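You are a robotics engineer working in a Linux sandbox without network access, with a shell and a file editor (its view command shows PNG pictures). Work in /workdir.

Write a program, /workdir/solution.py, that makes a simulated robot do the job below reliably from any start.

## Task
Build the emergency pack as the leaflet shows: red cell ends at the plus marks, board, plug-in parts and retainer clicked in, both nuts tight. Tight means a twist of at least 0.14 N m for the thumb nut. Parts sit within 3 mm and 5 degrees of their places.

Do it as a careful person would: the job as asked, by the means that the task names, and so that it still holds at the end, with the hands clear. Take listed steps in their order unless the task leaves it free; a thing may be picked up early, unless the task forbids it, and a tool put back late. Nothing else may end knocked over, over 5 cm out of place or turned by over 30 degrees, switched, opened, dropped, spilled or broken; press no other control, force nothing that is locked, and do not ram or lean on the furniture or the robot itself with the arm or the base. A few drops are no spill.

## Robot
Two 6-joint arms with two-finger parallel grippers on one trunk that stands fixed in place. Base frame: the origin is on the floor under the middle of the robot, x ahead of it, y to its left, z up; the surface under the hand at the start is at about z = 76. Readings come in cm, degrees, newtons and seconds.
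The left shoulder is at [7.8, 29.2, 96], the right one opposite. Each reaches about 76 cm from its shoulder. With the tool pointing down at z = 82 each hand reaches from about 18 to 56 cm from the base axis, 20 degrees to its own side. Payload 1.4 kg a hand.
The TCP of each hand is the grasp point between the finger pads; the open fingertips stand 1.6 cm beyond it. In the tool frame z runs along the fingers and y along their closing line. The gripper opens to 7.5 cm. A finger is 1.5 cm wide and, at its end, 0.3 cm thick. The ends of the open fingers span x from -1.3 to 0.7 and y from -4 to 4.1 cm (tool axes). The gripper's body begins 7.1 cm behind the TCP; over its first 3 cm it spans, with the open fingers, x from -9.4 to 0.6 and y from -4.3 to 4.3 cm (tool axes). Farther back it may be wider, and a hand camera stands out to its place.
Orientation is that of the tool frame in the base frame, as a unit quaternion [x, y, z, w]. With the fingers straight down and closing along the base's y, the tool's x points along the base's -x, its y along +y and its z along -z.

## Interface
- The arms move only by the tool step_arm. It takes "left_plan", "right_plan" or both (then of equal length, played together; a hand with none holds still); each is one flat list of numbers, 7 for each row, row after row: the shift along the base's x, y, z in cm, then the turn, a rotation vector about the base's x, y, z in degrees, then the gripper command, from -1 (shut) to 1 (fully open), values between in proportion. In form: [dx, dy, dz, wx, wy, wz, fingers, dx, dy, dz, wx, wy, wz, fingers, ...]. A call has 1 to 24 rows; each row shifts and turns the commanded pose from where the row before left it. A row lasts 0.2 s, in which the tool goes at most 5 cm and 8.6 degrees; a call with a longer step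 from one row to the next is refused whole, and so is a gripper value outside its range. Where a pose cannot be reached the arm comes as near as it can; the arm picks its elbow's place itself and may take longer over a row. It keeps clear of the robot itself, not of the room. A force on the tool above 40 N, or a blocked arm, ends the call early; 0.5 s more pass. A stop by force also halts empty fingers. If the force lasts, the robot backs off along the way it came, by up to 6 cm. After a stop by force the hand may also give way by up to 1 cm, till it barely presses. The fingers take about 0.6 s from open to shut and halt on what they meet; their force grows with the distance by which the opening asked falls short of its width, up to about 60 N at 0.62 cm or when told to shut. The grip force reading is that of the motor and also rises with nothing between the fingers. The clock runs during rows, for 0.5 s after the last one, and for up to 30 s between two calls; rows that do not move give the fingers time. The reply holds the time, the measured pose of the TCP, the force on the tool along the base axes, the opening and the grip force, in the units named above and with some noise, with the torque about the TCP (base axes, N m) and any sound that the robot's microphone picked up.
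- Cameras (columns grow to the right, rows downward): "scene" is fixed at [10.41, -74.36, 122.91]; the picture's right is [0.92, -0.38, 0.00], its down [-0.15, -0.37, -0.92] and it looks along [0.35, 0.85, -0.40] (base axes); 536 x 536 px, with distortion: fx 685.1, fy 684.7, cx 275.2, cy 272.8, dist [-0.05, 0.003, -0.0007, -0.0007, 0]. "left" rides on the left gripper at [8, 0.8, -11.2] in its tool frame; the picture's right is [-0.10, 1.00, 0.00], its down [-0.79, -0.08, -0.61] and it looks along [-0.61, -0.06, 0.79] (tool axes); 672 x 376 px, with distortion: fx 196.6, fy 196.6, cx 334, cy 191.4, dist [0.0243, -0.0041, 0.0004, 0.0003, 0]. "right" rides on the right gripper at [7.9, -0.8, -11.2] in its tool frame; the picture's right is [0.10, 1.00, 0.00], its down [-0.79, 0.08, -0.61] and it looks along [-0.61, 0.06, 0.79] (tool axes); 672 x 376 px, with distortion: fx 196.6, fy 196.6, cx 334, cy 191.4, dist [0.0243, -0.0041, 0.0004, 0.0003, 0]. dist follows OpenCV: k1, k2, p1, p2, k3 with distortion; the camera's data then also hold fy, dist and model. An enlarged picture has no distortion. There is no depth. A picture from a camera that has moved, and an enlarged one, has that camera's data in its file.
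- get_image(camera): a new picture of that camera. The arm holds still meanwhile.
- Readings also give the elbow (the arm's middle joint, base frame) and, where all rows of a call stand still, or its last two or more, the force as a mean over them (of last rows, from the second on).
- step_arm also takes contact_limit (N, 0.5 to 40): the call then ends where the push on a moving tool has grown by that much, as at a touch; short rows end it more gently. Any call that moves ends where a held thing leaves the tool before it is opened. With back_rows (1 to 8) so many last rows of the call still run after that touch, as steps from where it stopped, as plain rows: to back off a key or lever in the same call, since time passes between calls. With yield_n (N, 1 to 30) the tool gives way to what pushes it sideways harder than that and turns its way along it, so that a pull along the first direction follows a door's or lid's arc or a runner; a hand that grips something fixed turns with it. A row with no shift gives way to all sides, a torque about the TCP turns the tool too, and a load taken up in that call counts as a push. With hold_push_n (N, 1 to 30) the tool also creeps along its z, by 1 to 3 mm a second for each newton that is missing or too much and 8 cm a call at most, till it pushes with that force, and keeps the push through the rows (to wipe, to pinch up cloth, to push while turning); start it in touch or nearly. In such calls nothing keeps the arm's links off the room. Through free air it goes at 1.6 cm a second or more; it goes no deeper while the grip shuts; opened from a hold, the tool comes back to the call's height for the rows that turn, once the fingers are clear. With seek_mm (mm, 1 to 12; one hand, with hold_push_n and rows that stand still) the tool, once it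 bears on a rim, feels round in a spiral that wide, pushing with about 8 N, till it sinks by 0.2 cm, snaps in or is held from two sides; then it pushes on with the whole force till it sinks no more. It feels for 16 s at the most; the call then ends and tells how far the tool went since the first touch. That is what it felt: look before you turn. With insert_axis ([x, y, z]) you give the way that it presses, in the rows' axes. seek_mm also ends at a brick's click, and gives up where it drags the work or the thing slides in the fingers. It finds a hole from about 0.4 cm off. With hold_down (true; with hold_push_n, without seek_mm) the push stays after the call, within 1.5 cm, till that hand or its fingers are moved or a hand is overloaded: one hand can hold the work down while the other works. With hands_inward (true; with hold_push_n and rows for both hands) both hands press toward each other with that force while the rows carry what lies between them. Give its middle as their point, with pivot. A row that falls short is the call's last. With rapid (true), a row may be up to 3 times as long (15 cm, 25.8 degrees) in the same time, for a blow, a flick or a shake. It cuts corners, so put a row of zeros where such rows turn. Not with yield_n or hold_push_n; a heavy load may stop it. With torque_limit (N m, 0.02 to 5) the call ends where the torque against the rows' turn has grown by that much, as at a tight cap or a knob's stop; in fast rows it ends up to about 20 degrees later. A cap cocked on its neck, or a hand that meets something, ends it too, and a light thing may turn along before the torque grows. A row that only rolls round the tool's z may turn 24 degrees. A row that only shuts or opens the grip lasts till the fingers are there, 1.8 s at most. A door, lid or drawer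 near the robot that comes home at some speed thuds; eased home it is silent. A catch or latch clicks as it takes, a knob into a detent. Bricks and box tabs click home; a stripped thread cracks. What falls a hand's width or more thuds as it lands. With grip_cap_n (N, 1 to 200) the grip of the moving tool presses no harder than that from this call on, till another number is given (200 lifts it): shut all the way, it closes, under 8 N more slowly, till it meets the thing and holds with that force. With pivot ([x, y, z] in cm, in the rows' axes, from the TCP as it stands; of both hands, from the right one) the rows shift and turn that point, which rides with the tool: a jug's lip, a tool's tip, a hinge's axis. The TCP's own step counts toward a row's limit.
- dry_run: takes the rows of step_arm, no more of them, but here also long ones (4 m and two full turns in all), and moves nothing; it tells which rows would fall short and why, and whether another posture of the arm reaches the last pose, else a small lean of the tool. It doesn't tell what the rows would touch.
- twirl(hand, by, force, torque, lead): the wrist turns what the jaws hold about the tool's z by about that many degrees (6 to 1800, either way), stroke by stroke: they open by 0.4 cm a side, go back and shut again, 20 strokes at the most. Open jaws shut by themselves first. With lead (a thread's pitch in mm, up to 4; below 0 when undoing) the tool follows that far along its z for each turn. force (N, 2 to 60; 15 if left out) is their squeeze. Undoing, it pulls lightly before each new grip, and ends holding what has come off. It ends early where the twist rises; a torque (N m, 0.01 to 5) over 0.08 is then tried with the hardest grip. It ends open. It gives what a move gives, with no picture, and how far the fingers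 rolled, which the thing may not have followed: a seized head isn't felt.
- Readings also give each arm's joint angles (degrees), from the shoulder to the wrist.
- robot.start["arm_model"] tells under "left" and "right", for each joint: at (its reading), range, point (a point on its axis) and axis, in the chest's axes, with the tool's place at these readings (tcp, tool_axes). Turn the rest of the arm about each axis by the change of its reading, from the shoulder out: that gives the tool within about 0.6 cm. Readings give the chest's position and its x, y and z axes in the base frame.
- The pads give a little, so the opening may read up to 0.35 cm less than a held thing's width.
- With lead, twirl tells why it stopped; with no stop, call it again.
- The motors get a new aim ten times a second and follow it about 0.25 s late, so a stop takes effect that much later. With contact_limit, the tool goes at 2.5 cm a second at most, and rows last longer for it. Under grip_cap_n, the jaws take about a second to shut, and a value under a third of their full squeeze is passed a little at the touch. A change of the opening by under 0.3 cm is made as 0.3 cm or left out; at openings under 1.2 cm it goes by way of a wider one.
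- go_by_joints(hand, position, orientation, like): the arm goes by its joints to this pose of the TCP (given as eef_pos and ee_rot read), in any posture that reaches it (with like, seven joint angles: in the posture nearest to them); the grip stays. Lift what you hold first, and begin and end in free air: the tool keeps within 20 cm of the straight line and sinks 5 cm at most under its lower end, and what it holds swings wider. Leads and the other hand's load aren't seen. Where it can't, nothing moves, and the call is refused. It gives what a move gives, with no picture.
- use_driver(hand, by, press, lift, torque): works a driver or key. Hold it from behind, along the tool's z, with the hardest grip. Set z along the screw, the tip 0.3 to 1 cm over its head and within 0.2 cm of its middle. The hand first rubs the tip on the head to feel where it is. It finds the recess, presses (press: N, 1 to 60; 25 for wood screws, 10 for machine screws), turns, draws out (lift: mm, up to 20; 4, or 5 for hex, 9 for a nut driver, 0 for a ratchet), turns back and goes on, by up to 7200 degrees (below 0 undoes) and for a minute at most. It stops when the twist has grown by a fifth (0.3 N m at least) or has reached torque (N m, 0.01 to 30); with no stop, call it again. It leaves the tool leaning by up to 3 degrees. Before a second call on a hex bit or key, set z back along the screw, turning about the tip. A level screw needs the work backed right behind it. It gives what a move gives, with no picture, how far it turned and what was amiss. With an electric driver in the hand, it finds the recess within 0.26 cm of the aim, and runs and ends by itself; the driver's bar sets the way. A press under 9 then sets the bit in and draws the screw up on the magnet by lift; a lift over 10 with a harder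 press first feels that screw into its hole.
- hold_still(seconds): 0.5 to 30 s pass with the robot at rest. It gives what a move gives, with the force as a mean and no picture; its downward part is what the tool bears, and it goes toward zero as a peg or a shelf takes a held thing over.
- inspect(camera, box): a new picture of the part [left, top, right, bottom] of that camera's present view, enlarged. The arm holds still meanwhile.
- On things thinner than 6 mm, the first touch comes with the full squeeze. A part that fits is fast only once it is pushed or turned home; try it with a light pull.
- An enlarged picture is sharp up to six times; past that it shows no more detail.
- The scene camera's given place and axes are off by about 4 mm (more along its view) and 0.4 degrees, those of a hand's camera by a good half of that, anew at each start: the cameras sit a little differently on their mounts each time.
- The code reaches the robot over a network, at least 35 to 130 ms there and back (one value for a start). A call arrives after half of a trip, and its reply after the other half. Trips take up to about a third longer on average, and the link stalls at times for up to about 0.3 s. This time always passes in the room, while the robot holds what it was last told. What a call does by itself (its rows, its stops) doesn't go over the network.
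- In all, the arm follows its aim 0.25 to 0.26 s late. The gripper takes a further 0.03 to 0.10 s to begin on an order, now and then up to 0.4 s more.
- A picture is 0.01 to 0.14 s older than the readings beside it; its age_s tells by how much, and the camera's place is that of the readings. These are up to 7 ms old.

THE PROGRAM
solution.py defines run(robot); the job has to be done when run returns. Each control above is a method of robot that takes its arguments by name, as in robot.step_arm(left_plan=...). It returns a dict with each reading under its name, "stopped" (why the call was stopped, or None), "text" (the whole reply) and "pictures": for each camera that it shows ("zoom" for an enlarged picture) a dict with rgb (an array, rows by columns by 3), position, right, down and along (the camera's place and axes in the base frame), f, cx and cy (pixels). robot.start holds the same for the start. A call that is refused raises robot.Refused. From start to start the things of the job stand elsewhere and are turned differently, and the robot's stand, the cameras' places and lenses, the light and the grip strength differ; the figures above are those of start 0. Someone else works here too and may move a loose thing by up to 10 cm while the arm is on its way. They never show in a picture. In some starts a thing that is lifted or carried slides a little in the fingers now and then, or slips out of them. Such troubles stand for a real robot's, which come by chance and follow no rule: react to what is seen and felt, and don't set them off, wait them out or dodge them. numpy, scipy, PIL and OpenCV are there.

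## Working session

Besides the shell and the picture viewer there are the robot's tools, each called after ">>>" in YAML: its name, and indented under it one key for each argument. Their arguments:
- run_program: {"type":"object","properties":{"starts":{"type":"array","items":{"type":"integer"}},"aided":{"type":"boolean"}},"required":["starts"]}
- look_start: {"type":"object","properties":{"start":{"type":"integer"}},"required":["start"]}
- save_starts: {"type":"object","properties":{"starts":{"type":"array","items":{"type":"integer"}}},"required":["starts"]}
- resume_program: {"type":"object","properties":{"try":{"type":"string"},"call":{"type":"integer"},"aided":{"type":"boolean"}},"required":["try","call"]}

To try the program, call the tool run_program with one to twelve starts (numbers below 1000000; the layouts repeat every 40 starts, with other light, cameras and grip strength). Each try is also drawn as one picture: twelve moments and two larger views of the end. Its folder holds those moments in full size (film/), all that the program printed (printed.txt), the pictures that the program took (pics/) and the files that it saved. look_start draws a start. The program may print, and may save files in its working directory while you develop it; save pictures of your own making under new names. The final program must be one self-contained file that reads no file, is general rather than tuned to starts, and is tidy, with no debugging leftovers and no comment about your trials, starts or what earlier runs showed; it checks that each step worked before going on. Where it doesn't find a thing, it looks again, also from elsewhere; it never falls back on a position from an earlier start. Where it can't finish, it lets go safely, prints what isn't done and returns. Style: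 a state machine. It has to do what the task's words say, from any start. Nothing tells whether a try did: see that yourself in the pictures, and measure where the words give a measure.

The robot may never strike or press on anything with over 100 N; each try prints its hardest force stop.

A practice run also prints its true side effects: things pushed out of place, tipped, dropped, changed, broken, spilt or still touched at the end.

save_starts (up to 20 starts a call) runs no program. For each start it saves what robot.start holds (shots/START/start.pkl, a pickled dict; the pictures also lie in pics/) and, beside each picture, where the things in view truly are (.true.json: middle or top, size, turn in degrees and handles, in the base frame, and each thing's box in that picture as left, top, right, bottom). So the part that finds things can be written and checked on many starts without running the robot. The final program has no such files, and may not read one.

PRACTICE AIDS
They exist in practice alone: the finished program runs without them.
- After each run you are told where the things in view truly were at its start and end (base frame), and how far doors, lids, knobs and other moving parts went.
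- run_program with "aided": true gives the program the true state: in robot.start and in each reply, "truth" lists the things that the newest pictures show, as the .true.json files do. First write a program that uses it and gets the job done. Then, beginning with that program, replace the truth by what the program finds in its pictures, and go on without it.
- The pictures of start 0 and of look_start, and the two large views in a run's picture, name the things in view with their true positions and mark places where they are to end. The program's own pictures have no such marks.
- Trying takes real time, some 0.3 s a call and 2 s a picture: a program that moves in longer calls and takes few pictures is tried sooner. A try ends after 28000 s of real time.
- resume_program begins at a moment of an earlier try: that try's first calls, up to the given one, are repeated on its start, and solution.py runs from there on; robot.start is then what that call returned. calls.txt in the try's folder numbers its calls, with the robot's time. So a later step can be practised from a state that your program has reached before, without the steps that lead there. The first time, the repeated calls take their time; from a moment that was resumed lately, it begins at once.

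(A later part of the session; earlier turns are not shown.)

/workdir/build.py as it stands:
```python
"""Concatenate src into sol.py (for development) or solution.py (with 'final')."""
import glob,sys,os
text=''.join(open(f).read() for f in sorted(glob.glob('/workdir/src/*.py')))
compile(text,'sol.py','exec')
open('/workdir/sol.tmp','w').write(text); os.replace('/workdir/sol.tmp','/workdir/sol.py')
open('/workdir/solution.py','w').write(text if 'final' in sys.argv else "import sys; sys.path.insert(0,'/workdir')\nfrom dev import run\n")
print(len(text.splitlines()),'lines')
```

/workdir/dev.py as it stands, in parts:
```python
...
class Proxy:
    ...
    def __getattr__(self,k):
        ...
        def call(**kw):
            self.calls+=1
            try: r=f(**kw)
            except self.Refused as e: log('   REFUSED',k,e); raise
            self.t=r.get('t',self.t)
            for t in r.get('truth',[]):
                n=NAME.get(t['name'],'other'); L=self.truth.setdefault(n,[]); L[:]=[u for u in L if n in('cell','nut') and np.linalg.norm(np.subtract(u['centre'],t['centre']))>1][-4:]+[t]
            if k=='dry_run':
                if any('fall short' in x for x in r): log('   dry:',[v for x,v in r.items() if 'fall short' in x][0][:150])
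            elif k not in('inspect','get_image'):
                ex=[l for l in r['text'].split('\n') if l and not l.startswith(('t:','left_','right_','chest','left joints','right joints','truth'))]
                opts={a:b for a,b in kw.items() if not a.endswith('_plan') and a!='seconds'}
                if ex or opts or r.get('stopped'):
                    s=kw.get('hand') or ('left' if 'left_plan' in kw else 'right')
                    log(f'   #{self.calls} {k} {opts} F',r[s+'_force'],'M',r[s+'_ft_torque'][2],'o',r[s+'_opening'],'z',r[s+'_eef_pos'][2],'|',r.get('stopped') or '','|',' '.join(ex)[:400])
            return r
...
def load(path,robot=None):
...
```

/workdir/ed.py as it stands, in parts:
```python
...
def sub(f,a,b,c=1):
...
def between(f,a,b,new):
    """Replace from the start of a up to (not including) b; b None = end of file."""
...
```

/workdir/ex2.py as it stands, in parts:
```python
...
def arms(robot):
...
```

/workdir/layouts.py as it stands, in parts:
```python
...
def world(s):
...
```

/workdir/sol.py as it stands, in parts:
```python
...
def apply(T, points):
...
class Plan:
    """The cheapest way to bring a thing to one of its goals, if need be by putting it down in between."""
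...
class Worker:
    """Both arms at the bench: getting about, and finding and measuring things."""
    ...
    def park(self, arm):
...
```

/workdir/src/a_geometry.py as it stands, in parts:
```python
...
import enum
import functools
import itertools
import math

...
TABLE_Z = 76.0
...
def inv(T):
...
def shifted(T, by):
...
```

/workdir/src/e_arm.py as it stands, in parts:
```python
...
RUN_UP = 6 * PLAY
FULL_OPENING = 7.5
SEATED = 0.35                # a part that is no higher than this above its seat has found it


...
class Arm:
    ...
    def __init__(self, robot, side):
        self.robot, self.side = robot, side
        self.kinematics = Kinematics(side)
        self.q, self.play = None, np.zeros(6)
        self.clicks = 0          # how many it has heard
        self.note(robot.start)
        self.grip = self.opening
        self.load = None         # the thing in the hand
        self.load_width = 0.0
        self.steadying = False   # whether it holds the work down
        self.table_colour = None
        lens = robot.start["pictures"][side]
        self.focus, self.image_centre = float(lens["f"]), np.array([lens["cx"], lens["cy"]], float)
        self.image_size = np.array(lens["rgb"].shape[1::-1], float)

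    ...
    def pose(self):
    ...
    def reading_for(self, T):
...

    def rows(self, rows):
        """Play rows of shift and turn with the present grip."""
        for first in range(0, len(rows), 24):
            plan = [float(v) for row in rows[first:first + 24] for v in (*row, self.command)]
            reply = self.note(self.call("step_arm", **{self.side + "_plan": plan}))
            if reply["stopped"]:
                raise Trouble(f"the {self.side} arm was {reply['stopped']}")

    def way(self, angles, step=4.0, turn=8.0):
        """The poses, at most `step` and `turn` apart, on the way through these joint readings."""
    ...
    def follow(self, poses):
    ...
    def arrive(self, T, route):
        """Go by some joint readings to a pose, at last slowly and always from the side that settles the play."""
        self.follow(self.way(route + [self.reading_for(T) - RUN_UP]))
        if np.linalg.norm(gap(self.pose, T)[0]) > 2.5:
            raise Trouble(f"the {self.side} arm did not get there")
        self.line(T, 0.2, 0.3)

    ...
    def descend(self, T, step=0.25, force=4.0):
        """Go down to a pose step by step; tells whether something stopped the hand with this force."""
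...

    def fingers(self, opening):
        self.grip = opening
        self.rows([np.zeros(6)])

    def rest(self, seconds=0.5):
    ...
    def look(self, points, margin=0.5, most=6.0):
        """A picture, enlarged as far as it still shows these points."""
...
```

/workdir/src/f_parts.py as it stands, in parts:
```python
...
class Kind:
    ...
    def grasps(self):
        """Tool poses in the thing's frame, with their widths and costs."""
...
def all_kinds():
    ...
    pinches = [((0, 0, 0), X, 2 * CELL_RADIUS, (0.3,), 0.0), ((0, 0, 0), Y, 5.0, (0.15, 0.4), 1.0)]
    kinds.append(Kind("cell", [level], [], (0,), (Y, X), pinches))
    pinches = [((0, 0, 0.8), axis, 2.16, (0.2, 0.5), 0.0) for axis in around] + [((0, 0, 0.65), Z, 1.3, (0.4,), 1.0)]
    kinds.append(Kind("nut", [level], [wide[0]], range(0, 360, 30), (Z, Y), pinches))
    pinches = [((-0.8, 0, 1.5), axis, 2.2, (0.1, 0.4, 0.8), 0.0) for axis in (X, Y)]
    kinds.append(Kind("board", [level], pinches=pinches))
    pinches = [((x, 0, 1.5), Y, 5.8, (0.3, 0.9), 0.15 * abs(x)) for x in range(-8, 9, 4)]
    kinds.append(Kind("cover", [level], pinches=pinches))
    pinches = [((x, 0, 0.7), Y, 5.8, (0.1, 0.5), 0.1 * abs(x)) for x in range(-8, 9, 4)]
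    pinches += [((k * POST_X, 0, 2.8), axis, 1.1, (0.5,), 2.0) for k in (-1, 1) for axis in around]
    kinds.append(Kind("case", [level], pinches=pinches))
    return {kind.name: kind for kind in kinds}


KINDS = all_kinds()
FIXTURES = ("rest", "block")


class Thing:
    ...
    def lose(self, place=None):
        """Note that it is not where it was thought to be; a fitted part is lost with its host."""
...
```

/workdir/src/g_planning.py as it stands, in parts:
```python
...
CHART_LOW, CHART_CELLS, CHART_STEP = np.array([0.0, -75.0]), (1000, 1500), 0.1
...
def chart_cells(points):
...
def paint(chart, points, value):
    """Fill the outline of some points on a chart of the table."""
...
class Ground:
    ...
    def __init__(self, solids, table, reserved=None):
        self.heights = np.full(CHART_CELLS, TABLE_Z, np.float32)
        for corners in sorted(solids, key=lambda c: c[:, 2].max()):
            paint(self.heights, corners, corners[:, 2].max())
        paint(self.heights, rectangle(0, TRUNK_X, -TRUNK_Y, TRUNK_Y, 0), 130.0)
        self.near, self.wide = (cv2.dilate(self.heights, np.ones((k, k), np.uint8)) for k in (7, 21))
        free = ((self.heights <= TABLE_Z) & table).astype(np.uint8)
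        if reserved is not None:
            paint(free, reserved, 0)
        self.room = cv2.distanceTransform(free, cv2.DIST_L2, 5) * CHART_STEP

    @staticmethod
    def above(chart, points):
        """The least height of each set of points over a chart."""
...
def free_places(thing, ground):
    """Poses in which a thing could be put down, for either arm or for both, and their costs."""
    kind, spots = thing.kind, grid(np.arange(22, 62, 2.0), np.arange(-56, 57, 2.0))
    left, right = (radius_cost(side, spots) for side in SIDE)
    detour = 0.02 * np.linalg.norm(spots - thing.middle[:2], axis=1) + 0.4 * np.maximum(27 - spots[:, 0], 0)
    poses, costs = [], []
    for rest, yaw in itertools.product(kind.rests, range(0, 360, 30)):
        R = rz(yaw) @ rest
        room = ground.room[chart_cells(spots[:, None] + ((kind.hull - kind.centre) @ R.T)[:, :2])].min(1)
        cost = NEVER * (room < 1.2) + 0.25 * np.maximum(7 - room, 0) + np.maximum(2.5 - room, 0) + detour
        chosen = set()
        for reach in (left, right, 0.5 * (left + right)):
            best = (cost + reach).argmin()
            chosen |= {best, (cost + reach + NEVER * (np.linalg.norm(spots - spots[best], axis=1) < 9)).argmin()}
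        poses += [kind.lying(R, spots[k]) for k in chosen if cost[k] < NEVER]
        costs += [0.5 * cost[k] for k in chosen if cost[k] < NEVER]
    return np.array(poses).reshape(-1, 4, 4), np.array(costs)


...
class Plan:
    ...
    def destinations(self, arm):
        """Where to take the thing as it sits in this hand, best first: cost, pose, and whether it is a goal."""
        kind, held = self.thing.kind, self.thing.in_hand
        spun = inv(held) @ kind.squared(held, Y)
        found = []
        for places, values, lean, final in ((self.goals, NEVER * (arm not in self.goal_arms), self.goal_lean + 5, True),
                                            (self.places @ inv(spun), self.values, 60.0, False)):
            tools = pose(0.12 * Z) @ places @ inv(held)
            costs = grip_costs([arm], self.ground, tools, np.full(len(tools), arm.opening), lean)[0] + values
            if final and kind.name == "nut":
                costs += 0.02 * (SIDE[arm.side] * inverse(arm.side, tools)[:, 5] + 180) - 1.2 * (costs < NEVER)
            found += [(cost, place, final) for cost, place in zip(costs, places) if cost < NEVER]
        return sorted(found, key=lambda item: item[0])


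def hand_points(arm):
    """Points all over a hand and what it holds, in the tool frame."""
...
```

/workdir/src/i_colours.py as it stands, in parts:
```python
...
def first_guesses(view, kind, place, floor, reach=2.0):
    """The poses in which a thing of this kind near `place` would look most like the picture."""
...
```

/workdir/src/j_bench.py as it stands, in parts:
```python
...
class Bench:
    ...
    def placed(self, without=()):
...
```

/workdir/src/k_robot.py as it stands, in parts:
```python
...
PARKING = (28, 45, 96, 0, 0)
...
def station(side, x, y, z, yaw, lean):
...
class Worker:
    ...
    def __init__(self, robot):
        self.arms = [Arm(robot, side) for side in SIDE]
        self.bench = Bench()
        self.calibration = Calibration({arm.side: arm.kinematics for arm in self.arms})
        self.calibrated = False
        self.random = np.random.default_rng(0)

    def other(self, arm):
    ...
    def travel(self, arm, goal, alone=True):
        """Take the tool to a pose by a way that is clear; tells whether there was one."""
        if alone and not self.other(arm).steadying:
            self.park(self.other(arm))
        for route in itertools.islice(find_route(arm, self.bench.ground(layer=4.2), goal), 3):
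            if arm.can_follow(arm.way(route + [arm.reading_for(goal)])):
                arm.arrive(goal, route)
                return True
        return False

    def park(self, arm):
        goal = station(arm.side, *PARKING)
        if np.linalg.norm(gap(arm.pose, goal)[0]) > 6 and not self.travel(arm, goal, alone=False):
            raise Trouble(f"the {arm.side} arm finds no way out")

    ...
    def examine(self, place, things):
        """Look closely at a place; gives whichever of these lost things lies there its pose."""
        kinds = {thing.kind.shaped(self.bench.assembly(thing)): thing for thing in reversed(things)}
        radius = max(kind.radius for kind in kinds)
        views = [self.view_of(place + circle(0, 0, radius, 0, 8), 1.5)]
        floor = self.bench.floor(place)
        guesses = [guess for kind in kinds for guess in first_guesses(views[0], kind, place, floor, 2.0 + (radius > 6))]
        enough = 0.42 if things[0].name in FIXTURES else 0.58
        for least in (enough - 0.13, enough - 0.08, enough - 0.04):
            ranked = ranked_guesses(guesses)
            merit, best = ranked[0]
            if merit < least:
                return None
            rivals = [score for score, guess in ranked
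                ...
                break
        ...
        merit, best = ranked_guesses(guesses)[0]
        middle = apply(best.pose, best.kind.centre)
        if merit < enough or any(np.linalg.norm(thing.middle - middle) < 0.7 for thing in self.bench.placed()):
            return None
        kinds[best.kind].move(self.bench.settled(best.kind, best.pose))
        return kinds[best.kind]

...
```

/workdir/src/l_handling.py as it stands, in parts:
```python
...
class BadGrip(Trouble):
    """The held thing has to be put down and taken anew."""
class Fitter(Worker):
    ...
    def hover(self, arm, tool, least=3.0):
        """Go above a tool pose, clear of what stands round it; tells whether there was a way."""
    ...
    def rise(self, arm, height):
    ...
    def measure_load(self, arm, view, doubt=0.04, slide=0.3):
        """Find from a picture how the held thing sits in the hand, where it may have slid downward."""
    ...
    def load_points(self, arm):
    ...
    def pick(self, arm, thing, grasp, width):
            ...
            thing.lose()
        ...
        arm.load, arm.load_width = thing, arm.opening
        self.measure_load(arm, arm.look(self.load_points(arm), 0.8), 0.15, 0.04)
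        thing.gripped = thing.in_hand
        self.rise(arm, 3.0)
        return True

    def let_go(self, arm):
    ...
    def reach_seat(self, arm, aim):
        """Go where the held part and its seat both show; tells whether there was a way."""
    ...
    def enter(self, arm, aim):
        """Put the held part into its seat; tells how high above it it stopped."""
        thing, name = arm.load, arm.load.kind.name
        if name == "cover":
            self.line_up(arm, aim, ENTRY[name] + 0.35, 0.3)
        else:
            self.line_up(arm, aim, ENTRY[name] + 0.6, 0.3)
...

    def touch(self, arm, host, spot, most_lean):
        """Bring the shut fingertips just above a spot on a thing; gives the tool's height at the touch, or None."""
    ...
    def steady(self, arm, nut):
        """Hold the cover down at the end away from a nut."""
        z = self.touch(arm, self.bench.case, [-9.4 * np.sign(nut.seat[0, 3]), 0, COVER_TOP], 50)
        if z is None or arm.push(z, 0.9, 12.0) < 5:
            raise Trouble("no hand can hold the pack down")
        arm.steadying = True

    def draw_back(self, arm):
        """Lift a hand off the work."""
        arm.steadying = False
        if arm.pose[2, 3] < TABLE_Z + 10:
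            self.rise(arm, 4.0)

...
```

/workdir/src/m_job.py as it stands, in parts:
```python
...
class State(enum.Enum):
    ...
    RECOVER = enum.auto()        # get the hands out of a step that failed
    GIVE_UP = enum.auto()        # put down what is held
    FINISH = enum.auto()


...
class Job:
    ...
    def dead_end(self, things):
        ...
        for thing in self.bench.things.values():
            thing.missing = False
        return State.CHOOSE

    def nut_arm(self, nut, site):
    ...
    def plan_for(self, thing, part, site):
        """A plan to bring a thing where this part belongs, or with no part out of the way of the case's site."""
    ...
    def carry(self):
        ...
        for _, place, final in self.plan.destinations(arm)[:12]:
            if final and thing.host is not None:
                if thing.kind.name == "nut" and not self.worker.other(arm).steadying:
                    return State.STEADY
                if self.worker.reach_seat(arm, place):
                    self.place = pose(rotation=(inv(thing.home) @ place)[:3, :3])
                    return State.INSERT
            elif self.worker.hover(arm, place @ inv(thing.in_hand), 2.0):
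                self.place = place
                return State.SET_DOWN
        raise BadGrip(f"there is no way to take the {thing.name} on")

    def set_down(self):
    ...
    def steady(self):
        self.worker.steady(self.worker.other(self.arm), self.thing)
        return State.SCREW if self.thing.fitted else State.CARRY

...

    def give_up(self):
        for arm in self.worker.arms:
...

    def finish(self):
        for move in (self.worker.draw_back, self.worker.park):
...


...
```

```bash
cd /workdir && python3 st.py 030 x; cat > tmp/e.py <<'E'
from ed import *
# 1
sub('src/k_robot.py','''        middle = apply(best.pose, best.kind.centre)
        if merit < enough or any(np.linalg.norm(thing.middle - middle) < 0.7 for thing in self.bench.placed()):
            return None''','''        middle = apply(best.pose, best.kind.centre)
        known = [thing.middle for thing in self.bench.placed() if 0.5 < thing.kind.radius / best.kind.radius < 2]
        if merit < enough or any(np.linalg.norm(other - middle) < 0.7 for other in known):
            return None''')
# 2
sub('src/g_planning.py','''            tools = pose(0.12 * Z) @ places @ inv(held)
''','''            tools = pose((0.12 if final and self.thing.host else 0.3) * Z) @ places @ inv(held)
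''')
sub('src/f_parts.py','''Y, 5.8, (0.1, 0.5), 0.1 * abs(x))''','''Y, 5.8, (0.0, 0.35), 0.1 * abs(x))''')
# 3
sub('src/e_arm.py','''FULL_OPENING = 7.5
''','''FULL_OPENING = 7.5
FIRM, GENTLE = 200.0, 15.0   # caps on the grip (N): none for pushing and turning, and that for carrying small parts
''')
sub('src/e_arm.py','''        self.grip = self.opening
        self.load = None ''','''        self.grip = self.opening
        self.cap = FIRM
        self.load = None ''')
sub('src/e_arm.py','''    def rows(self, rows):
        """Play rows of shift and turn with the present grip."""''','''    def rows(self, rows, **options):
        """Play rows of shift and turn with the present grip."""''')
sub('src/e_arm.py','''**{self.side + "_plan": plan}))
            if reply["stopped"]''','''**{self.side + "_plan": plan}, **options))
            if reply["stopped"]''')
sub('src/e_arm.py','''    def fingers(self, opening):
        self.grip = opening
        self.rows([np.zeros(6)])
''','''    def fingers(self, opening, cap=FIRM):
        options = {} if cap == self.cap else {"grip_cap_n": cap}
        self.grip, self.cap = opening, cap
        self.rows([np.zeros(6)], **options)
''')
sub('src/e_arm.py','''        self.follow(self.way(route + [self.reading_for(T) - RUN_UP]))''','''        self.follow(self.way(route + [self.reading_for(T) - RUN_UP], *((4.0, 8.0) if self.load is None else (3.0, 6.0))))''')
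sub('src/l_handling.py','''        self.measure_load(arm, arm.look(self.load_points(arm), 0.8), 0.15, 0.04)
        thing.gripped = thing.in_hand
        self.rise(arm, 3.0)
''','''        with contextlib.suppress(BadGrip):
            self.measure_load(arm, arm.look(self.load_points(arm), 0.8), 0.15, 0.04)
        thing.gripped = thing.in_hand
        self.rise(arm, 3.0)
        if kind.radius < SMALL:
            arm.fingers(0.0, GENTLE)
''')
sub('src/l_handling.py','''        thing, name = arm.load, arm.load.kind.name
        if name == "cover":
''','''        thing, name = arm.load, arm.load.kind.name
        arm.fingers(0.0)
        if name == "cover":
''')
sub('src/f_parts.py','''FIXTURES = ("rest", "block")
''','''FIXTURES = ("rest", "block")
SMALL = 6.0                  # all but the case, the cover, the board and the fixtures have a radius below this
''')
# 4
sub('src/k_robot.py','''        goal = station(arm.side, *PARKING)
        if np''','''        """Take a hand out of the other's way; with a load it stays low and well over the table."""
        goal = station(arm.side, *PARKING)
        if arm.load is not None:
            ground = self.bench.ground(layer=4.2)
            goal[:3, 3] = np.clip(goal[:3, 3], *(self.bench.table_corners + [[10, 10, TABLE_Z], [-10, -10, TABLE_Z]]))
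            goal[2, 3] += 1.5 - ground.above(ground.wide, apply(goal, hand_points(arm)))
        if np''')
sub('src/k_robot.py','''        if alone and not self.other(arm).steadying:
''','''        if not self.other(arm).waiting:
''') if 0 else None
E
PYTHONPATH=. python3 tmp/e.py; grep -n "radius < 6\|radius > 6" src/*.py; grep -h "table" runs/030_start1/log.txt | head -3
```

```text
030_start1 picks boa1 sel2 fus3 | re-inserts {}
030_start2 picks cov1 cas1 boa2 sel3 fus1 | re-inserts {}
030_start3 picks boa1 sel4 fus3 mai3 lam4 but2 cel1:1 cel2:1 cel3:2 ret2 cov1 nut1:2 nut2:2 | re-inserts {}
030_start4 picks boa1 sel4 fus2 mai3 lam3 but3 cel1:1 cel2:1 cel3:3 ret4 cov1 nut1:1 nut2:2 | re-inserts {}
030_start5 picks cas1 boa2 sel3 fus3 mai3 lam3 but2 cel1:3 cel2:2 | re-inserts {}
030_start7 picks cov3 cas1 boa2 sel2 fus2 mai2 lam2 but4 cel1:1 cel2:2 cel3:1 ret2 nut1:2 nut2:1 | re-inserts {}
030_start9 picks cov1 cas1 | re-inserts {}
030_start16 picks boa1 sel3 fus1 | re-inserts {}
src/i_colours.py:226:        return np.mean(self.supports) + 0.1 * (agreement - 0.5) * (self.kind.radius < 6)
src/i_colours.py:260:    if kind.radius > 6:
src/k_robot.py:155:        guesses = [guess for kind in kinds for guess in first_guesses(views[0], kind, place, floor, 2.0 + (radius > 6))]
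```

```bash
cd /workdir && cat > tmp/e.py <<'E'
from ed import *
sub('src/e_arm.py','''        self.steadying = False   # whether it holds the work down
''','')
sub('src/k_robot.py','''        self.calibrated = False
''','''        self.calibrated = False
        self.together = False    # whether both hands are at the pack; else one is parked while the other moves
''')
sub('src/k_robot.py','''if alone and not self.other(arm).steadying:''','''if alone and not self.together:''')
sub('src/l_handling.py','''        z = self.touch(arm, self.bench.case, [-9.4''','''        self.together = nut.held
        z = self.touch(arm, self.bench.case, [-9.4''')
sub('src/l_handling.py','''        arm.steadying = True
''','''        self.together = True
''')
sub('src/l_handling.py','''        arm.steadying = False
''','''        self.together = False
''')
between('src/m_job.py','''            if final and thing.host is not None:''','''        raise BadGrip(f"there is no way to take''','''            if final and thing.host is not None:
                if self.worker.reach_seat(arm, place):
                    self.place = pose(rotation=(inv(thing.home) @ place)[:3, :3])
                    return State.STEADY if thing.kind.name == "nut" and not self.worker.together else State.INSERT
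                continue
            if self.worker.together:
                self.worker.draw_back(self.worker.other(arm))
            if self.worker.hover(arm, place @ inv(thing.in_hand), 2.0):
                self.place = place
                return State.SET_DOWN
''')
sub('src/m_job.py','''State.SCREW if self.thing.fitted else State.CARRY''','''State.SCREW if self.thing.fitted else State.INSERT''')
# 5
sub('src/g_planning.py','''        free = ((self.heights <= TABLE_Z) & table).astype(np.uint8)
        if reserved is not None:
            paint(free, reserved, 0)
        self.room = cv2.distanceTransform(free, cv2.DIST_L2, 5) * CHART_STEP
''','''        self.table, self.reserved = table, reserved

    @functools.cached_property
    def room(self):
        free = np.uint8((self.heights <= TABLE_Z) & self.table)
        if self.reserved is not None:
            paint(free, self.reserved, 0)
        return cv2.distanceTransform(free, cv2.DIST_L2, 5) * CHART_STEP

    @functools.cached_property
    def from_edge(self):
        return cv2.distanceTransform(np.uint8(self.table), cv2.DIST_L2, 5) * CHART_STEP
''')
sub('src/g_planning.py','''+ 0.4 * np.maximum(27 - spots[:, 0], 0)
    poses, costs''','''+ 0.4 * np.maximum(27 - spots[:, 0], 0)
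    detour += 0.2 * np.maximum(12 - ground.from_edge[chart_cells(spots)], 0)
    poses, costs''')
sub('src/a_geometry.py','import itertools\n','import functools\nimport itertools\n')
sub('src/i_colours.py','self.kind.radius < 6)','self.kind.radius < SMALL)')
sub('src/i_colours.py','kind.radius > 6:','kind.radius > SMALL:')
sub('src/k_robot.py','''        guesses = [guess for kind in kinds for guess in first_guesses(views[0], kind, place, floor, 2.0 + (radius > 6))]''','''        guesses = [guess for kind in kinds
                   for guess in first_guesses(views[0], kind, place, floor, 2.0 + (radius > SMALL))]''')
# 8
sub('src/m_job.py','''    GIVE_UP = enum.auto()        # put down what is held
''','''    LAY_DOWN = enum.auto()       # a held thing with which there is no way on
    GIVE_UP = enum.auto()
''')
sub('src/m_job.py','''            thing.missing = False
        return State.CHOOSE
''','''            thing.missing = False
        return State.CHOOSE if self.arm is None else State.LAY_DOWN
''')
between('src/m_job.py','''    def give_up(self):''','''    def finish(self):''','''    def lay_down(self):
        arm, thing = self.arm, self.arm.load
        with contextlib.suppress(Trouble):
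            places = self.plan_for(thing, None, np.eye(4)).destinations(arm)[:12]
            any(self.worker.hover(arm, place @ inv(thing.in_hand), 2.0) for _, place, _ in places)
        with contextlib.suppress(Trouble):
            arm.descend(shifted(arm.pose, (TABLE_Z - arm.pose[2, 3]) * Z))
        self.worker.let_go(arm)
        thing.lose()
        self.worker.rise(arm, 3.0)
        self.regrip = False
        return State.CHOOSE

    def give_up(self):
        for self.arm in self.worker.arms:
            if self.arm.load is not None:
                with contextlib.suppress(Trouble):
                    self.lay_down()
        return State.FINISH

''')
E
PYTHONPATH=. python3 tmp/e.py; head -20 src/a_geometry.py; python3 build.py; python3 --version; grep -n "steadying" src/*.py
```

```text
import contextlib
import copy
import enum
import functools
import functools
import itertools
import math

import cv2
import numpy as np
from scipy import ndimage
from scipy.spatial import cKDTree
from scipy.spatial.transform import Rotation

# ---------------------------------------------------------------- geometry
# Lengths are in cm and angles in degrees. A pose is a 4 x 4 matrix.

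TABLE_Z = 76.0
X, Y, Z = np.eye(3)

2833 lines
Python 3.13.15
```

```bash
cd /workdir && awk '/^\[335\]/,/^\[47[0-9]\]/' runs/030_start4/log.txt | cut -c1-190 | head -60; echo; awk '/^\[5[0-9][0-9]\]/{f=1} f' runs/030_start1/log.txt | grep -n "TROUBLE\|^\[\|hover\|pick \|found" | cut -c1-170 | head -24
```

```text
[335] t=392 cpu=82 CARRY selector
  hover left [41.29 39.95 77.76] lean/y (26, 91) q [-17.  25. 126.   4.  83. -15.]
   #337 step_arm {} F [-0.2, -1.2, 1.7] M -0.01 o 0.0 z 80.78 | stopped in row 13 (left hand): the held thing left the tool; the commanded pose is now the measured one | stopped in row 13 (l
  TROUBLE the left arm was stopped in row 13 (left hand): the held thing left the tool; the commanded pose is now the measured one
[337] t=396 cpu=82 RECOVER selector
[340] t=399 cpu=82 CHOOSE selector
[340] t=399 cpu=82 LOCATE selector
  examine [41.32 40.25 77.  ] ['selector']
    view 39 sele 0.84 s0.81 a0.83 d0 | sele 0.83 s0.80 a0.83 d0 | sele 0.73 s0.70 a0.80 d178 | sele 0.59 s0.56 a0.81 d179
    view 40 sele 0.82 s0.77 a0.85 d0 | sele 0.82 s0.77 a0.85 d0 | sele 0.74 s0.71 a0.82 d179
  found selector [40.92 40.03 77.  ] up [ 0.  0. -1.] yaw x/y 3 -87 err [-1.28  0.33  0.  ] (true yaw -178.0 tilt 180)
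[348] t=410 cpu=87 LOCATE selector
[348] t=410 cpu=87 CHOOSE selector
[348] t=410 cpu=88 PICK selector
  pick left selector [40.92 40.03 77.  ] width 1.40 lean/y (50, 93) q [-22.  22. 153. -43.  76. -12.]
    41 selector s0.88 n219 sw0.001 moved [-0.18 -0.1  -0.08] [-0.2  0.2 -0.6]
   descend 1.59:-1 1.16:-1 0.69:-1 0.14:-1 -0.05:-2
    42 held_selector s0.84 n135 sw-0.001 moved [0.02 0.01 0.04] [-0.3  3.6  0.1]
      held err [-1.46  0.25 -0.12] (true yaw -178.0 tilt 180)
   -> True opening 1.3
[362] t=428 cpu=89 CARRY selector
  hover left [30.   44.67 77.75] lean/y (37, -180) q [-50.  51.  97.  61.  67.  34.]
[365] t=435 cpu=90 SET_DOWN selector
    43 held_selector s0.78 n131 sw-0.001 moved [ 0.01 -0.   -0.01] [ 0.4 -0.6  0.1]
      held err [-1.43  0.1  -0.16] (true yaw -99.0 tilt 93)
   descend 1.11:-0 0.84:1 0.58:-1 0.42:0 0.39:1 0.41:4 0.47:-1
[377] t=445 cpu=90 CHOOSE selector
[377] t=445 cpu=92 PICK selector
  pick left selector [29.94 43.78 76.6 ] width 1.40 lean/y (50, 180) q [ -6.  19. 145.   9. 140.  81.]
    44 selector s0.93 n116 sw-0.001 moved [0.05 0.24 0.12] [ 0.4  0.2 -0. ]
   descend 1.00:1 0.57:2 0.12:1 -0.04:-0
    45 held_selector s0.91 n61 sw0.013 moved [0.1  0.   0.01] [ 0.1  1.1 -0.1]
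      held err [-1.34  0.26  0.03] (true yaw 118.0 tilt 90)
   -> True opening 1.3
[390] t=461 cpu=93 CARRY selector
  hover left [30.   42.98 78.37] lean/y (39, 0) q [  2.  28. 143.  10. 129. -87.]
  hover left [30.51 43.11 78.37] lean/y (39, 30) q [ -2.  41. 117.  43. 124. -56.]
[394] t=469 cpu=94 SET_DOWN selector
    46 held_selector s0.83 n62 sw0.013 moved [ 0.08  0.   -0.1 ] [-0.   0.7  0.1]
      held err [-1.39  0.27  0.07] (true yaw -60.0 tilt 1)
   descend 0.97:-1 0.66:-0 0.61:-1 0.56:2 0.51:3 0.47:4 0.41:5 0.62:0
[407] t=480 cpu=94 CHOOSE selector
[407] t=480 cpu=96 PICK selector
  pick left selector [29.82 44.15 77.  ] width 1.40 lean/y (15, -150) q [-30.  18. 132.  31. 105.  90.]
    47 selector s0.89 n133 sw-0.001 moved [ 0.08 -0.07 -0.02] [-0.1  0.1 -0.2]
   descend 1.02:1 0.55:1 0.14:1 -0.13:1
    48 held_selector s0.83 n96 sw-0.013 moved [-0.02  0.   -0.  ] [-0.7  1.6 -0.3]
      held err [-1.36  0.28 -0.01] (true yaw -61.0 tilt 0)
   -> True opening 1.3
[422] t=498 cpu=97 CARRY selector
  hover left [41.58 -9.66 79.4 ] lean/y (17, 0) q [ 48.  67.  42.  59.  78. -41.]
[426] t=507 cpu=97 INSERT selector
    49 held_selector s0.87 n62 sw0.004 moved [-0.01  0.   -0.  ] [ 0.2 -0.6 -0.1]
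      held err [-0.82  0.28 -0.21] (true yaw 89.0 tilt 2)
    50 board s0.86 n650 sw-0.007 moved [ 0.07  0.01 -0.12] [-0.1  0.2  0.2]
    51 held_selector s0.89 n74 sw0.002 moved [-0. -0. -0.] [-0.3 -0.  -0. ]
      held err [-1.01  0.19 -0.09] (true yaw 89.0 tilt 1)
    52 board s0.85 n662 sw-0.004 moved [-0.1  -0.07  0.04] [-0.1 -0.1  0. ]
   #453 step_arm {} F [-4.5, 4.6, 12.0] M -0.02 o 1.3 z 80.18 |  | heard: snap
   push 0.96:-1 0.72:0 0.67:1 0.56:-0 0.57:2 0.51:5 0.43:4 0.42:8 0.35:7 0.31:11 0.25:12 0.22:14 0.13:15 -0.35:12*

1:[576] t=640 cpu=107 LOCATE selector
2:[576] t=640 cpu=108 CHOOSE selector
3:[576] t=640 cpu=111 PICK fuse
4:  pick left fuse [49.52 48.94 76.5 ] width 2.70 lean/y (0, 50) q [-18.  63.  56.  62.  90. -58.]
10:[592] t=660 cpu=112 CARRY fuse
11:  hover left [45.99 21.58 77.72] lean/y (0, 0) q [ 18.  44.  91.  44.  90. -72.]
13:  TROUBLE the left arm was stopped in row 7 (left hand): the held thing left the tool; the commanded pose is now the measured one
14:[594] t=663 cpu=112 RECOVER fuse
15:[597] t=666 cpu=112 CHOOSE fuse
16:[597] t=666 cpu=112 LOCATE fuse
22:[621] t=696 cpu=119 LOCATE fuse
53:[747] t=822 cpu=147 LOCATE fuse
68:  found fuse [40.75 55.49 76.5 ] up [-1.  0.  0.] yaw x/y 84 -145 err [-1.15  0.59  0.  ] (true yaw -70.0 tilt 90)
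69:[828] t=890 cpu=159 LOCATE fuse
70:[828] t=890 cpu=160 CHOOSE fuse
71:[828] t=890 cpu=163 PICK fuse
72:  pick left fuse [40.75 55.49 76.5 ] width 2.70 lean/y (35, -145) q [-55.  63.  70.  61.  57.  66.]
78:[845] t=912 cpu=164 CARRY fuse
79:  hover left [42.55 22.   78.2 ] lean/y (56, 90) q [ 17.  26. 152. -52. 104.  10.]
80:[849] t=920 cpu=164 SET_DOWN fuse
84:[859] t=929 cpu=165 CHOOSE fuse
85:[859] t=929 cpu=167 PICK fuse
86:  pick left fuse [44.05 21.99 77.  ] width 2.70 lean/y (5, 90) q [11. 41. 93. 41. 91. 11.]
92:[874] t=946 cpu=168 CARRY fuse
```

```bash
cd /workdir && python3 - <<'E'
s=open('src/a_geometry.py').read().replace('import functools\nimport functools\n','import functools\n'); open('src/a_geometry.py','w').write(s)
E
python3 build.py; nproc; free -g | head -2; df -h . | tail -1; du -sh runs; echo "{'limit':6000,'stop':('SCREW nut 2',)}" > cfg.txt
sed -i "s/F',r\[s+'_force'\],'M'/F',r[s+'_force'],'g',r[s+'_grip_force'],'M'/" dev.py
cat > tmp/k.py <<'E'
from layouts import *
w=world(5); b=w.bench; b.table_corners=np.array([[31,-55,0],[90,60,0.]])
a=w.arms[0]; th=b.things['fuse']; p=Plan(th,th.kind.shape,w.arms,b.ground([th])); print(len(p.places))
a.load=th; th.in_hand=inv(p.grasps[0])
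Worker.travel=lambda s,arm,goal,alone=True: print(goal[:3,3]) or True
w.park(a); w.park(w.arms[1])
E
./py tmp/k.py
```

```text
2832 lines
2
               total        used        free      shared  buff/cache   available
Mem:               3           0           3           0           0           3
/dev/vda        252G  8.1G   74G  10% /
6.5G	runs
216
[41.  45.  83.8]
[ 28. -45.  96.]
```

>>> run_program:
  starts: [1,5,9,42,46,48,50,51]
  aided: true

```text
start 1: the program ran to its end; ended at 2835 s after 2502 calls; force stops 0; side effects: em cover is still touched; picture: runs/031_start1/film.png
truly, at the start (base frame, cm): pack case middle [38.1, 7.0, 78.5], turned -85.0 degrees; battery cell middle [46.9, -18.6, 76.7], turned 162.0 degrees; battery cell middle [30.9, -27.7, 76.7], turned 68.0 degrees; battery cell middle [46.9, -25.2, 76.7], turned 140.0 degrees; pack cover middle [22.1, 3.0, 77.3], turned -90.0 degrees; control board middle [57.5, -28.0, 77.0], turned -119.0 degrees; fuse carrier middle [50.6, 48.1, 76.5], turned 139.0 degrees; current selector middle [58.0, 37.9, 76.6], turned -169.0 degrees; test button middle [27.6, 12.9, 76.5], turned -91.0 degrees; lamp terminal middle [26.1, 32.5, 76.5], turned -116.0 degrees; mains terminal middle [52.9, 39.5, 76.5], turned -80.0 degrees; cell retainer middle [34.2, 38.9, 77.5], turned -141.0 degrees; thumb nut middle [28.3, -10.0, 76.6], turned -151.0 degrees; thumb nut middle [29.3, -16.0, 76.6], turned 97.0 degrees; kitting block middle [40.0, 36.0, 76.6], turned -90.0 degrees; cell rest middle [36.0, -20.0, 76.8], turned -90.0 degrees
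truly, at the end (base frame, cm): pack case middle [37.8, 7.3, 78.5], turned -82.0 degrees; battery cell middle [36.4, 17.6, 77.2], turned -82.0 degrees; battery cell middle [37.1, 12.1, 77.2], turned -82.0 degrees; battery cell middle [36.8, 14.8, 77.2], turned -83.0 degrees; pack cover middle [37.7, 7.4, 78.7], turned -82.0 degrees; control board middle [38.4, 3.0, 77.7], turned -82.0 degrees; fuse carrier middle [37.6, 8.7, 77.9], turned -82.0 degrees; current selector middle [37.9, 6.6, 77.9], turned -82.0 degrees; test button middle [38.7, 1.0, 78.6], turned -82.0 degrees; lamp terminal middle [38.9, -1.0, 77.9], turned -82.0 degrees; cell retainer middle [36.8, 14.8, 77.8], turned -82.0 degrees; thumb nut middle [36.1, 19.9, 81.1], turned 20.0 degrees; thumb nut middle [39.5, -5.2, 80.6], turned -90.0 degrees; kitting block middle [40.0, 36.0, 76.6], turned -90.0 degrees; cell rest middle [36.0, -20.0, 76.8], turned -90.0 degrees; leaflet middle [63.5, 10.6, 89.3], turned -79.0 degrees

start 5: the program ran to its end; ended at 2608 s after 2357 calls; force stops 0; side effects: none; picture: runs/031_start5/film.png
truly, at the start (base frame, cm): pack case middle [48.5, 2.2, 78.5], turned -86.0 degrees; battery cell middle [47.7, -17.9, 77.5], turned -92.0 degrees; battery cell middle [47.5, -22.0, 77.5], turned -92.0 degrees; battery cell middle [37.7, -33.7, 76.7], turned 81.0 degrees; pack cover middle [34.9, 7.6, 77.3], turned -109.0 degrees; control board middle [69.3, -15.4, 77.0], turned -142.0 degrees; fuse carrier middle [57.6, 24.2, 76.5], turned 89.0 degrees; current selector middle [50.2, 20.6, 76.6], turned -123.0 degrees; test button middle [45.5, 41.6, 77.1], turned 141.0 degrees; lamp terminal middle [32.5, 37.1, 76.5], turned 158.0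 degrees; mains terminal middle [63.0, -1.4, 76.5], turned -152.0 degrees; cell retainer middle [45.5, 29.0, 77.4], turned -33.0 degrees; thumb nut middle [34.8, -13.9, 76.6], turned -166.0 degrees; thumb nut middle [35.6, -27.6, 76.6], turned 109.0 degrees; cell rest middle [47.5, -22.0, 76.8], turned -92.0 degrees
truly, at the end (base frame, cm): pack case middle [42.1, 4.7, 78.5], turned -113.0 degrees; battery cell middle [43.8, 9.0, 77.2], turned 67.0 degrees; battery cell middle [46.1, 14.3, 77.2], turned -113.0 degrees; battery cell middle [45.0, 11.6, 77.2], turned -113.0 degrees; pack cover middle [42.1, 4.7, 78.7], turned -113.0 degrees; fuse carrier middle [42.6, 6.0, 77.9], turned -113.0 degrees; current selector middle [41.8, 4.0, 77.9], turned -112.0 degrees; test button middle [39.6, -1.2, 78.6], turned 67.0 degrees; lamp terminal middle [38.9, -3.0, 77.9], turned -113.0 degrees; mains terminal middle [38.1, -4.9, 77.9], turned 67.0 degrees; cell retainer middle [45.0, 11.7, 77.8], turned -113.0 degrees; thumb nut middle [38.9, 25.8, 76.6], turned -45.0 degrees; thumb nut middle [37.2, -7.0, 80.6], turned -46.0 degrees; kitting block middle [51.1, 40.6, 76.6], turned -94.0 degrees; cell rest middle [47.5, -21.9, 76.8], turned -92.0 degrees
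Not done: nut 2. The last trouble: there is no way to go on with the nut 2.

start 9: the program ran to its end; ended at 2100 s after 1711 calls; force stops 0; side effects: em cover is still touched; picture: runs/031_start9/film.png
truly, at the start (base frame, cm): pack case middle [52.5, 4.6, 78.5], turned -97.0 degrees; battery cell middle [53.2, -20.1, 77.5], turned -87.0 degrees; battery cell middle [39.7, -33.9, 76.7], turned -169.0 degrees; battery cell middle [46.6, -13.5, 76.7], turned -86.0 degrees; pack cover middle [39.6, 5.5, 77.3], turned -85.0 degrees; control board middle [66.0, -12.9, 77.0], turned -96.0 degrees; fuse carrier middle [59.1, 50.8, 76.5], turned -27.0 degrees; current selector middle [61.7, 17.7, 76.6], turned -78.0 degrees; test button middle [68.7, 0.1, 76.5], turned 73.0 degrees; lamp terminal middle [43.8, 23.7, 76.5], turned 34.0 degrees; mains terminal middle [59.4, 21.7, 76.5], turned 8.0 degrees; cell retainer middle [44.2, 30.3, 76.9], turned -139.0 degrees; thumb nut middle [38.6, -13.8, 76.6], turned 102.0 degrees; thumb nut middle [36.1, -19.4, 76.6], turned 6.0 degrees; kitting block middle [55.0, 36.0, 76.6], turned -90.0 degrees; cell rest middle [53.5, -24.2, 76.8], turned -87.0 degrees
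truly, at the end (base frame, cm): pack case middle [37.6, 6.4, 78.5], turned -90.0 degrees; battery cell middle [37.6, 11.0, 77.2], turned -90.0 degrees; battery cell middle [37.5, 16.6, 77.2], turned -90.0 degrees; battery cell middle [37.5, 13.8, 77.2], turned -90.0 degrees; pack cover middle [37.6, 6.3, 78.7], turned -90.0 degrees; control board middle [37.7, 2.0, 77.7], turned -90.0 degrees; fuse carrier middle [37.6, 7.8, 77.9], turned 90.0 degrees; current selector middle [37.7, 5.6, 77.9], turned 90.0 degrees; test button middle [37.7, 0.0, 78.6], turned 91.0 degrees; lamp terminal middle [37.7, -2.0, 77.9], turned -90.0 degrees; mains terminal middle [37.7, -4.0, 77.9], turned 90.0 degrees; cell retainer middle [37.6, 13.9, 77.8], turned -90.0 degrees; thumb nut middle [37.5, 19.1, 81.1], turned -46.0 degrees; thumb nut middle [37.7, -6.3, 80.6], turned 179.0 degrees; kitting block middle [55.0, 36.0, 76.6], turned -90.0 degrees; cell rest middle [53.5, -24.1, 76.8], turned -87.0 degrees

start 42: the program ran to its end; ended at 2349 s after 1968 calls; force stops 0; side effects: em cover is still touched; picture: runs/031_start42/film.png
truly, at the start (base frame, cm): pack case middle [60.5, -6.7, 78.5], turned 65.0 degrees; battery cell middle [58.6, -27.6, 76.7], turned -166.0 degrees; battery cell middle [51.0, -35.0, 77.5], turned -90.0 degrees; battery cell middle [51.0, -38.9, 77.5], turned -90.0 degrees; pack cover middle [45.4, -9.7, 77.3], turned -98.0 degrees; control board middle [68.3, -38.3, 77.0], turned 117.0 degrees; fuse carrier middle [39.6, 11.1, 76.5], turned -18.0 degrees; current selector middle [68.5, 10.9, 76.6], turned -132.0 degrees; test button middle [72.9, 28.0, 76.5], turned -86.0 degrees; lamp terminal middle [41.2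, 26.3, 76.5], turned 123.0 degrees; mains terminal middle [42.6, 15.7, 76.5], turned -7.0 degrees; cell retainer middle [48.1, 27.1, 77.5], turned -169.0 degrees; thumb nut middle [36.8, -8.0, 76.6], turned 147.0 degrees; thumb nut middle [37.2, -25.6, 76.6], turned -74.0 degrees; cell rest middle [51.0, -35.0, 76.8], turned -90.0 degrees; kitting block middle [53.9, 21.8, 76.6], turned -93.0 degrees
truly, at the end (base frame, cm): pack case middle [43.7, -9.3, 78.5], turned 99.0 degrees; battery cell middle [45.3, -19.5, 77.2], turned 99.0 degrees; battery cell middle [44.4, -14.0, 77.2], turned 99.0 degrees; battery cell middle [44.8, -16.7, 77.2], turned 99.0 degrees; pack cover middle [43.6, -9.4, 78.7], turned 99.0 degrees; control board middle [43.0, -5.0, 77.7], turned 99.0 degrees; fuse carrier middle [43.9, -10.7, 77.9], turned -81.0 degrees; test button middle [42.7, -3.0, 78.6], turned -171.0 degrees; lamp terminal middle [42.3, -1.0, 77.9], turned 99.0 degrees; mains terminal middle [42.0, 1.0, 77.9], turned -81.0 degrees; thumb nut middle [41.6, 3.2, 80.6], turned 76.0 degrees; thumb nut middle [45.7, -21.8, 81.1], turned -6.0 degrees; cell rest middle [51.0, -34.8, 76.8], turned -90.0 degrees; kitting block middle [53.9, 21.7, 76.6], turned -93.0 degrees; leaflet middle [83.1, -7.8, 89.3], turned -90.0 degrees

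start 46: the program ran to its end; ended at 5061 s after 4202 calls; force stops 0; side effects: none; picture: runs/031_start46/film.png
truly, at the start (base frame, cm): pack case middle [46.4, -5.7, 78.5], turned -100.0 degrees; battery cell middle [31.3, -28.3, 76.7], turned -161.0 degrees; battery cell middle [36.8, -19.4, 76.7], turned 41.0 degrees; battery cell middle [37.2, -38.3, 77.0], turned -32.0 degrees; pack cover middle [31.5, 1.8, 77.3], turned -99.0 degrees; control board middle [55.0, -31.5, 77.0], turned -58.0 degrees; fuse carrier middle [55.0, 14.1, 76.5], turned -165.0 degrees; current selector middle [47.5, 11.3, 76.6], turned 28.0 degrees; test button middle [48.0, 40.7, 76.6], turned -125.0 degrees; lamp terminal middle [59.2, 33.5, 76.5], turned 118.0 degrees; mains terminal middle [58.3, 24.3, 76.5], turned 140.0 degrees; cell retainer middle [29.1, 26.4, 76.9], turned 74.0 degrees; thumb nut middle [28.7, -16.7, 76.6], turned -174.0 degrees; thumb nut middle [28.3, -32.2, 76.6], turned -63.0 degrees; cell rest middle [41.0, -30.0, 76.8], turned -90.0 degrees; kitting block middle [45.0, 26.0, 76.6], turned -90.0 degrees
truly, at the end (base frame, cm): pack case middle [44.8, -6.8, 78.5], turned -69.0 degrees; battery cell middle [41.0, 2.7, 77.2], turned 111.0 degrees; battery cell middle [42.1, 0.1, 77.2], turned -69.0 degrees; battery cell middle [43.0, -2.5, 77.2], turned -68.0 degrees; pack cover middle [31.5, 1.8, 77.3], turned -99.0 degrees; control board middle [46.3, -10.9, 77.7], turned -69.0 degrees; fuse carrier middle [44.2, -5.5, 77.9], turned 111.0 degrees; current selector middle [45.0, -7.6, 77.9], turned 112.0 degrees; test button middle [47.1, -12.8, 78.6], turned 22.0 degrees; lamp terminal middle [47.8, -14.7, 77.9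], turned -68.0 degrees; mains terminal middle [48.5, -16.5, 77.9], turned -68.0 degrees; cell retainer middle [35.1, 22.6, 77.0], turned 82.0 degrees; thumb nut middle [28.7, -16.7, 76.6], turned -174.0 degrees; thumb nut middle [28.3, -32.2, 76.6], turned -63.0 degrees; cell rest middle [41.0, -30.0, 76.8], turned -90.0 degrees; kitting block middle [44.8, 26.1, 76.6], turned -90.0 degrees
Not done: retainer, cover, nut 1, nut 2. The last trouble: a pose lies out of reach.

start 48: the program ran to its end; ended at 1977 s after 1675 calls; force stops 0; side effects: em cover is still touched; picture: runs/031_start48/film.png
truly, at the start (base frame, cm): pack case middle [50.0, 7.0, 78.5], turned -90.0 degrees; battery cell middle [45.9, -18.1, 77.5], turned -118.0 degrees; battery cell middle [36.8, -17.5, 76.7], turned -53.0 degrees; battery cell middle [63.2, -26.4, 76.7], turned -167.0 degrees; pack cover middle [34.9, 8.9, 77.3], turned 76.0 degrees; control board middle [60.7, -6.9, 77.0], turned 111.0 degrees; fuse carrier middle [40.2, 34.8, 76.5], turned 178.0 degrees; current selector middle [62.5, 4.3, 76.6], turned -132.0 degrees; test button middle [73.4, 28.7, 76.5], turned -87.0 degrees; lamp terminal middle [34.0, 33.2, 76.5], turned -9.0 degrees; mains terminal middle [44.2, 17.6, 76.5], turned 8.0 degrees; cell retainer middle [58.9, 18.5, 76.9], turned -99.0 degrees; thumb nut middle [31.6, -14.0, 76.6], turned -66.0 degrees; thumb nut middle [31.8, -20.0, 76.6], turned -86.0 degrees; kitting block middle [50.0, 36.0, 76.6], turned -90.0 degrees; cell rest middle [43.9, -21.7, 76.8], turned -118.0 degrees
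truly, at the end (base frame, cm): pack case middle [34.3, 7.9, 78.5], turned -90.0 degrees; battery cell middle [34.2, 18.2, 77.2], turned -90.0 degrees; battery cell middle [34.2, 15.4, 77.2], turned -90.0 degrees; battery cell middle [34.2, 12.6, 77.2], turned -90.0 degrees; pack cover middle [34.2, 7.9, 78.7], turned -90.0 degrees; control board middle [34.3, 3.5, 77.7], turned -90.0 degrees; fuse carrier middle [34.3, 9.3, 77.9], turned 91.0 degrees; test button middle [34.3, 1.5, 78.6], turned 90.0 degrees; lamp terminal middle [34.3, -0.5, 77.9], turned 90.0 degrees; mains terminal middle [34.4, -2.5, 77.9], turned -90.0 degrees; cell retainer middle [34.2, 15.4, 77.8], turned -90.0 degrees; thumb nut middle [34.2, 20.6, 81.1], turned -164.0 degrees; thumb nut middle [34.3, -4.8, 80.6], turned 176.0 degrees; kitting block middle [50.2, 36.0, 76.6], turned -90.0 degrees; cell rest middle [44.0, -21.6, 76.8], turned -119.0 degrees; leaflet middle [78.0, 0.3, 89.3], turned -90.0 degrees

start 50: the program ran to its end; ended at 2097 s after 2128 calls; force stops 0; side effects: none; picture: runs/031_start50/film.png
truly, at the start (base frame, cm): pack case middle [55.0, 2.4, 78.5], turned -79.0 degrees; battery cell middle [43.5, -21.4, 77.3], turned 1.0 degrees; battery cell middle [45.2, -37.7, 76.7], turned 104.0 degrees; battery cell middle [49.3, -31.0, 76.7], turned -30.0 degrees; pack cover middle [37.0, 0.6, 77.3], turned -55.0 degrees; control board middle [58.9, -21.1, 77.0], turned 91.0 degrees; fuse carrier middle [65.2, 7.7, 76.5], turned -165.0 degrees; current selector middle [37.0, 16.5, 76.6], turned 155.0 degrees; test button middle [47.0, 46.0, 76.5], turned -76.0 degrees; lamp terminal middle [66.1, 20.9, 76.5], turned 60.0 degrees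; mains terminal middle [49.0, 35.4, 77.1], turned -97.0 degrees; cell retainer middle [47.1, 24.8, 77.5], turned 32.0 degrees; thumb nut middle [31.2, -23.9, 76.6], turned 64.0 degrees; thumb nut middle [35.9, -38.1, 76.6], turned -83.0 degrees; kitting block middle [52.4, 28.6, 76.6], turned -89.0 degrees; cell rest middle [40.7, -23.0, 76.8], turned -90.0 degrees
truly, at the end (base frame, cm): pack case middle [31.6, -2.6, 78.5], turned -93.0 degrees; battery cell middle [31.7, 2.2, 77.2], turned -93.0 degrees; battery cell middle [31.9, 5.0, 77.2], turned -92.0 degrees; battery cell middle [32.0, 7.7, 77.2], turned -93.0 degrees; pack cover middle [31.5, -2.5, 78.7], turned -93.0 degrees; control board middle [31.4, -7.0, 77.7], turned -92.0 degrees; fuse carrier middle [31.6, -1.2, 77.9], turned 87.0 degrees; current selector middle [31.5, -3.4, 77.9], turned 88.0 degrees; test button middle [31.3, -9.0, 78.6], turned 177.0 degrees; lamp terminal middle [31.2, -11.0, 77.9], turned -92.0 degrees; mains terminal middle [31.1, -13.0, 77.9], turned 87.0 degrees; cell retainer middle [31.9, 4.9, 77.8], turned 87.0 degrees; thumb nut middle [31.2, -23.9, 76.6], turned 64.0 degrees; thumb nut middle [31.0, -15.3, 80.7], turned -129.0 degrees; cell rest middle [40.7, -23.0, 76.8], turned -90.0 degrees; kitting block middle [52.4, 28.5, 76.6], turned -89.0 degrees
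Not done: nut 1, nut 2. The last trouble: the nut 1 does not get tight.

start 51: the program ran to its end; ended at 2109 s after 1927 calls; force stops 0; side effects: em case on the floor; em board on the floor; em fuse on the floor; em set on the floor; em test on the floor; em lamp on the floor; picture: runs/031_start51/film.png
truly, at the start (base frame, cm): pack case middle [37.0, 6.6, 78.5], turned -78.0 degrees; battery cell middle [51.1, -3.9, 76.7], turned 60.0 degrees; battery cell middle [51.6, -17.5, 76.7], turned -90.0 degrees; battery cell middle [33.2, -28.7, 77.0], turned 163.0 degrees; pack cover middle [21.3, 10.2, 77.3], turned -93.0 degrees; control board middle [55.5, -26.2, 77.0], turned -38.0 degrees; fuse carrier middle [23.1, 28.3, 76.5], turned 108.0 degrees; current selector middle [27.7, 46.7, 76.6], turned 171.0 degrees; test button middle [46.2, 14.2, 76.5], turned -75.0 degrees; lamp terminal middle [54.3, 4.8, 76.5], turned -102.0 degrees; mains terminal middle [22.9, 43.8, 76.5], turned -146.0 degrees; cell retainer middle [51.5, 20.9, 76.9], turned 178.0 degrees; thumb nut middle [23.7, -10.0, 76.6], turned 143.0 degrees; thumb nut middle [28.6, -24.2, 76.6], turned 111.0 degrees; cell rest middle [36.0, -20.0, 76.8], turned -90.0 degrees; kitting block middle [40.0, 36.0, 76.6], turned -90.0 degrees
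truly, at the end (base frame, cm): pack case middle [17.2, -59.3, 1.6], turned 41.0 degrees; battery cell middle [51.1, -3.9, 76.7], turned 60.0 degrees; battery cell middle [15.2, -9.3, 5.3], turned -61.0 degrees; battery cell middle [27.9, 9.1, 76.7], turned -113.0 degrees; pack cover middle [21.3, 10.2, 77.3], turned -93.0 degrees; control board middle [20.1, -55.9, 2.1], turned 41.0 degrees; fuse carrier middle [15.8, -59.9, 2.0], turned 40.0 degrees; current selector middle [17.5, -58.4, 2.0], turned 41.0 degrees; test button middle [22.1, -55.2, 1.6], turned -49.0 degrees; lamp terminal middle [23.2, -53.5, 2.0], turned 41.0 degrees; mains terminal middle [24.8, -52.2, 2.0], turned -139.0 degrees; cell retainer middle [51.5, 20.9, 76.9], turned 178.0 degrees; thumb nut middle [23.7, -10.0, 76.6], turned 143.0 degrees; thumb nut middle [28.6, -24.2, 76.6], turned 111.0 degrees; kitting block middle [40.0, 36.0, 76.6], turned -90.0 degrees; cell rest middle [36.0, -20.0, 76.8], turned -90.0 degrees
Not done: cell 3, retainer, cover, nut 1, nut 2. The last trouble: there is no way to go on with the cell 3.
```

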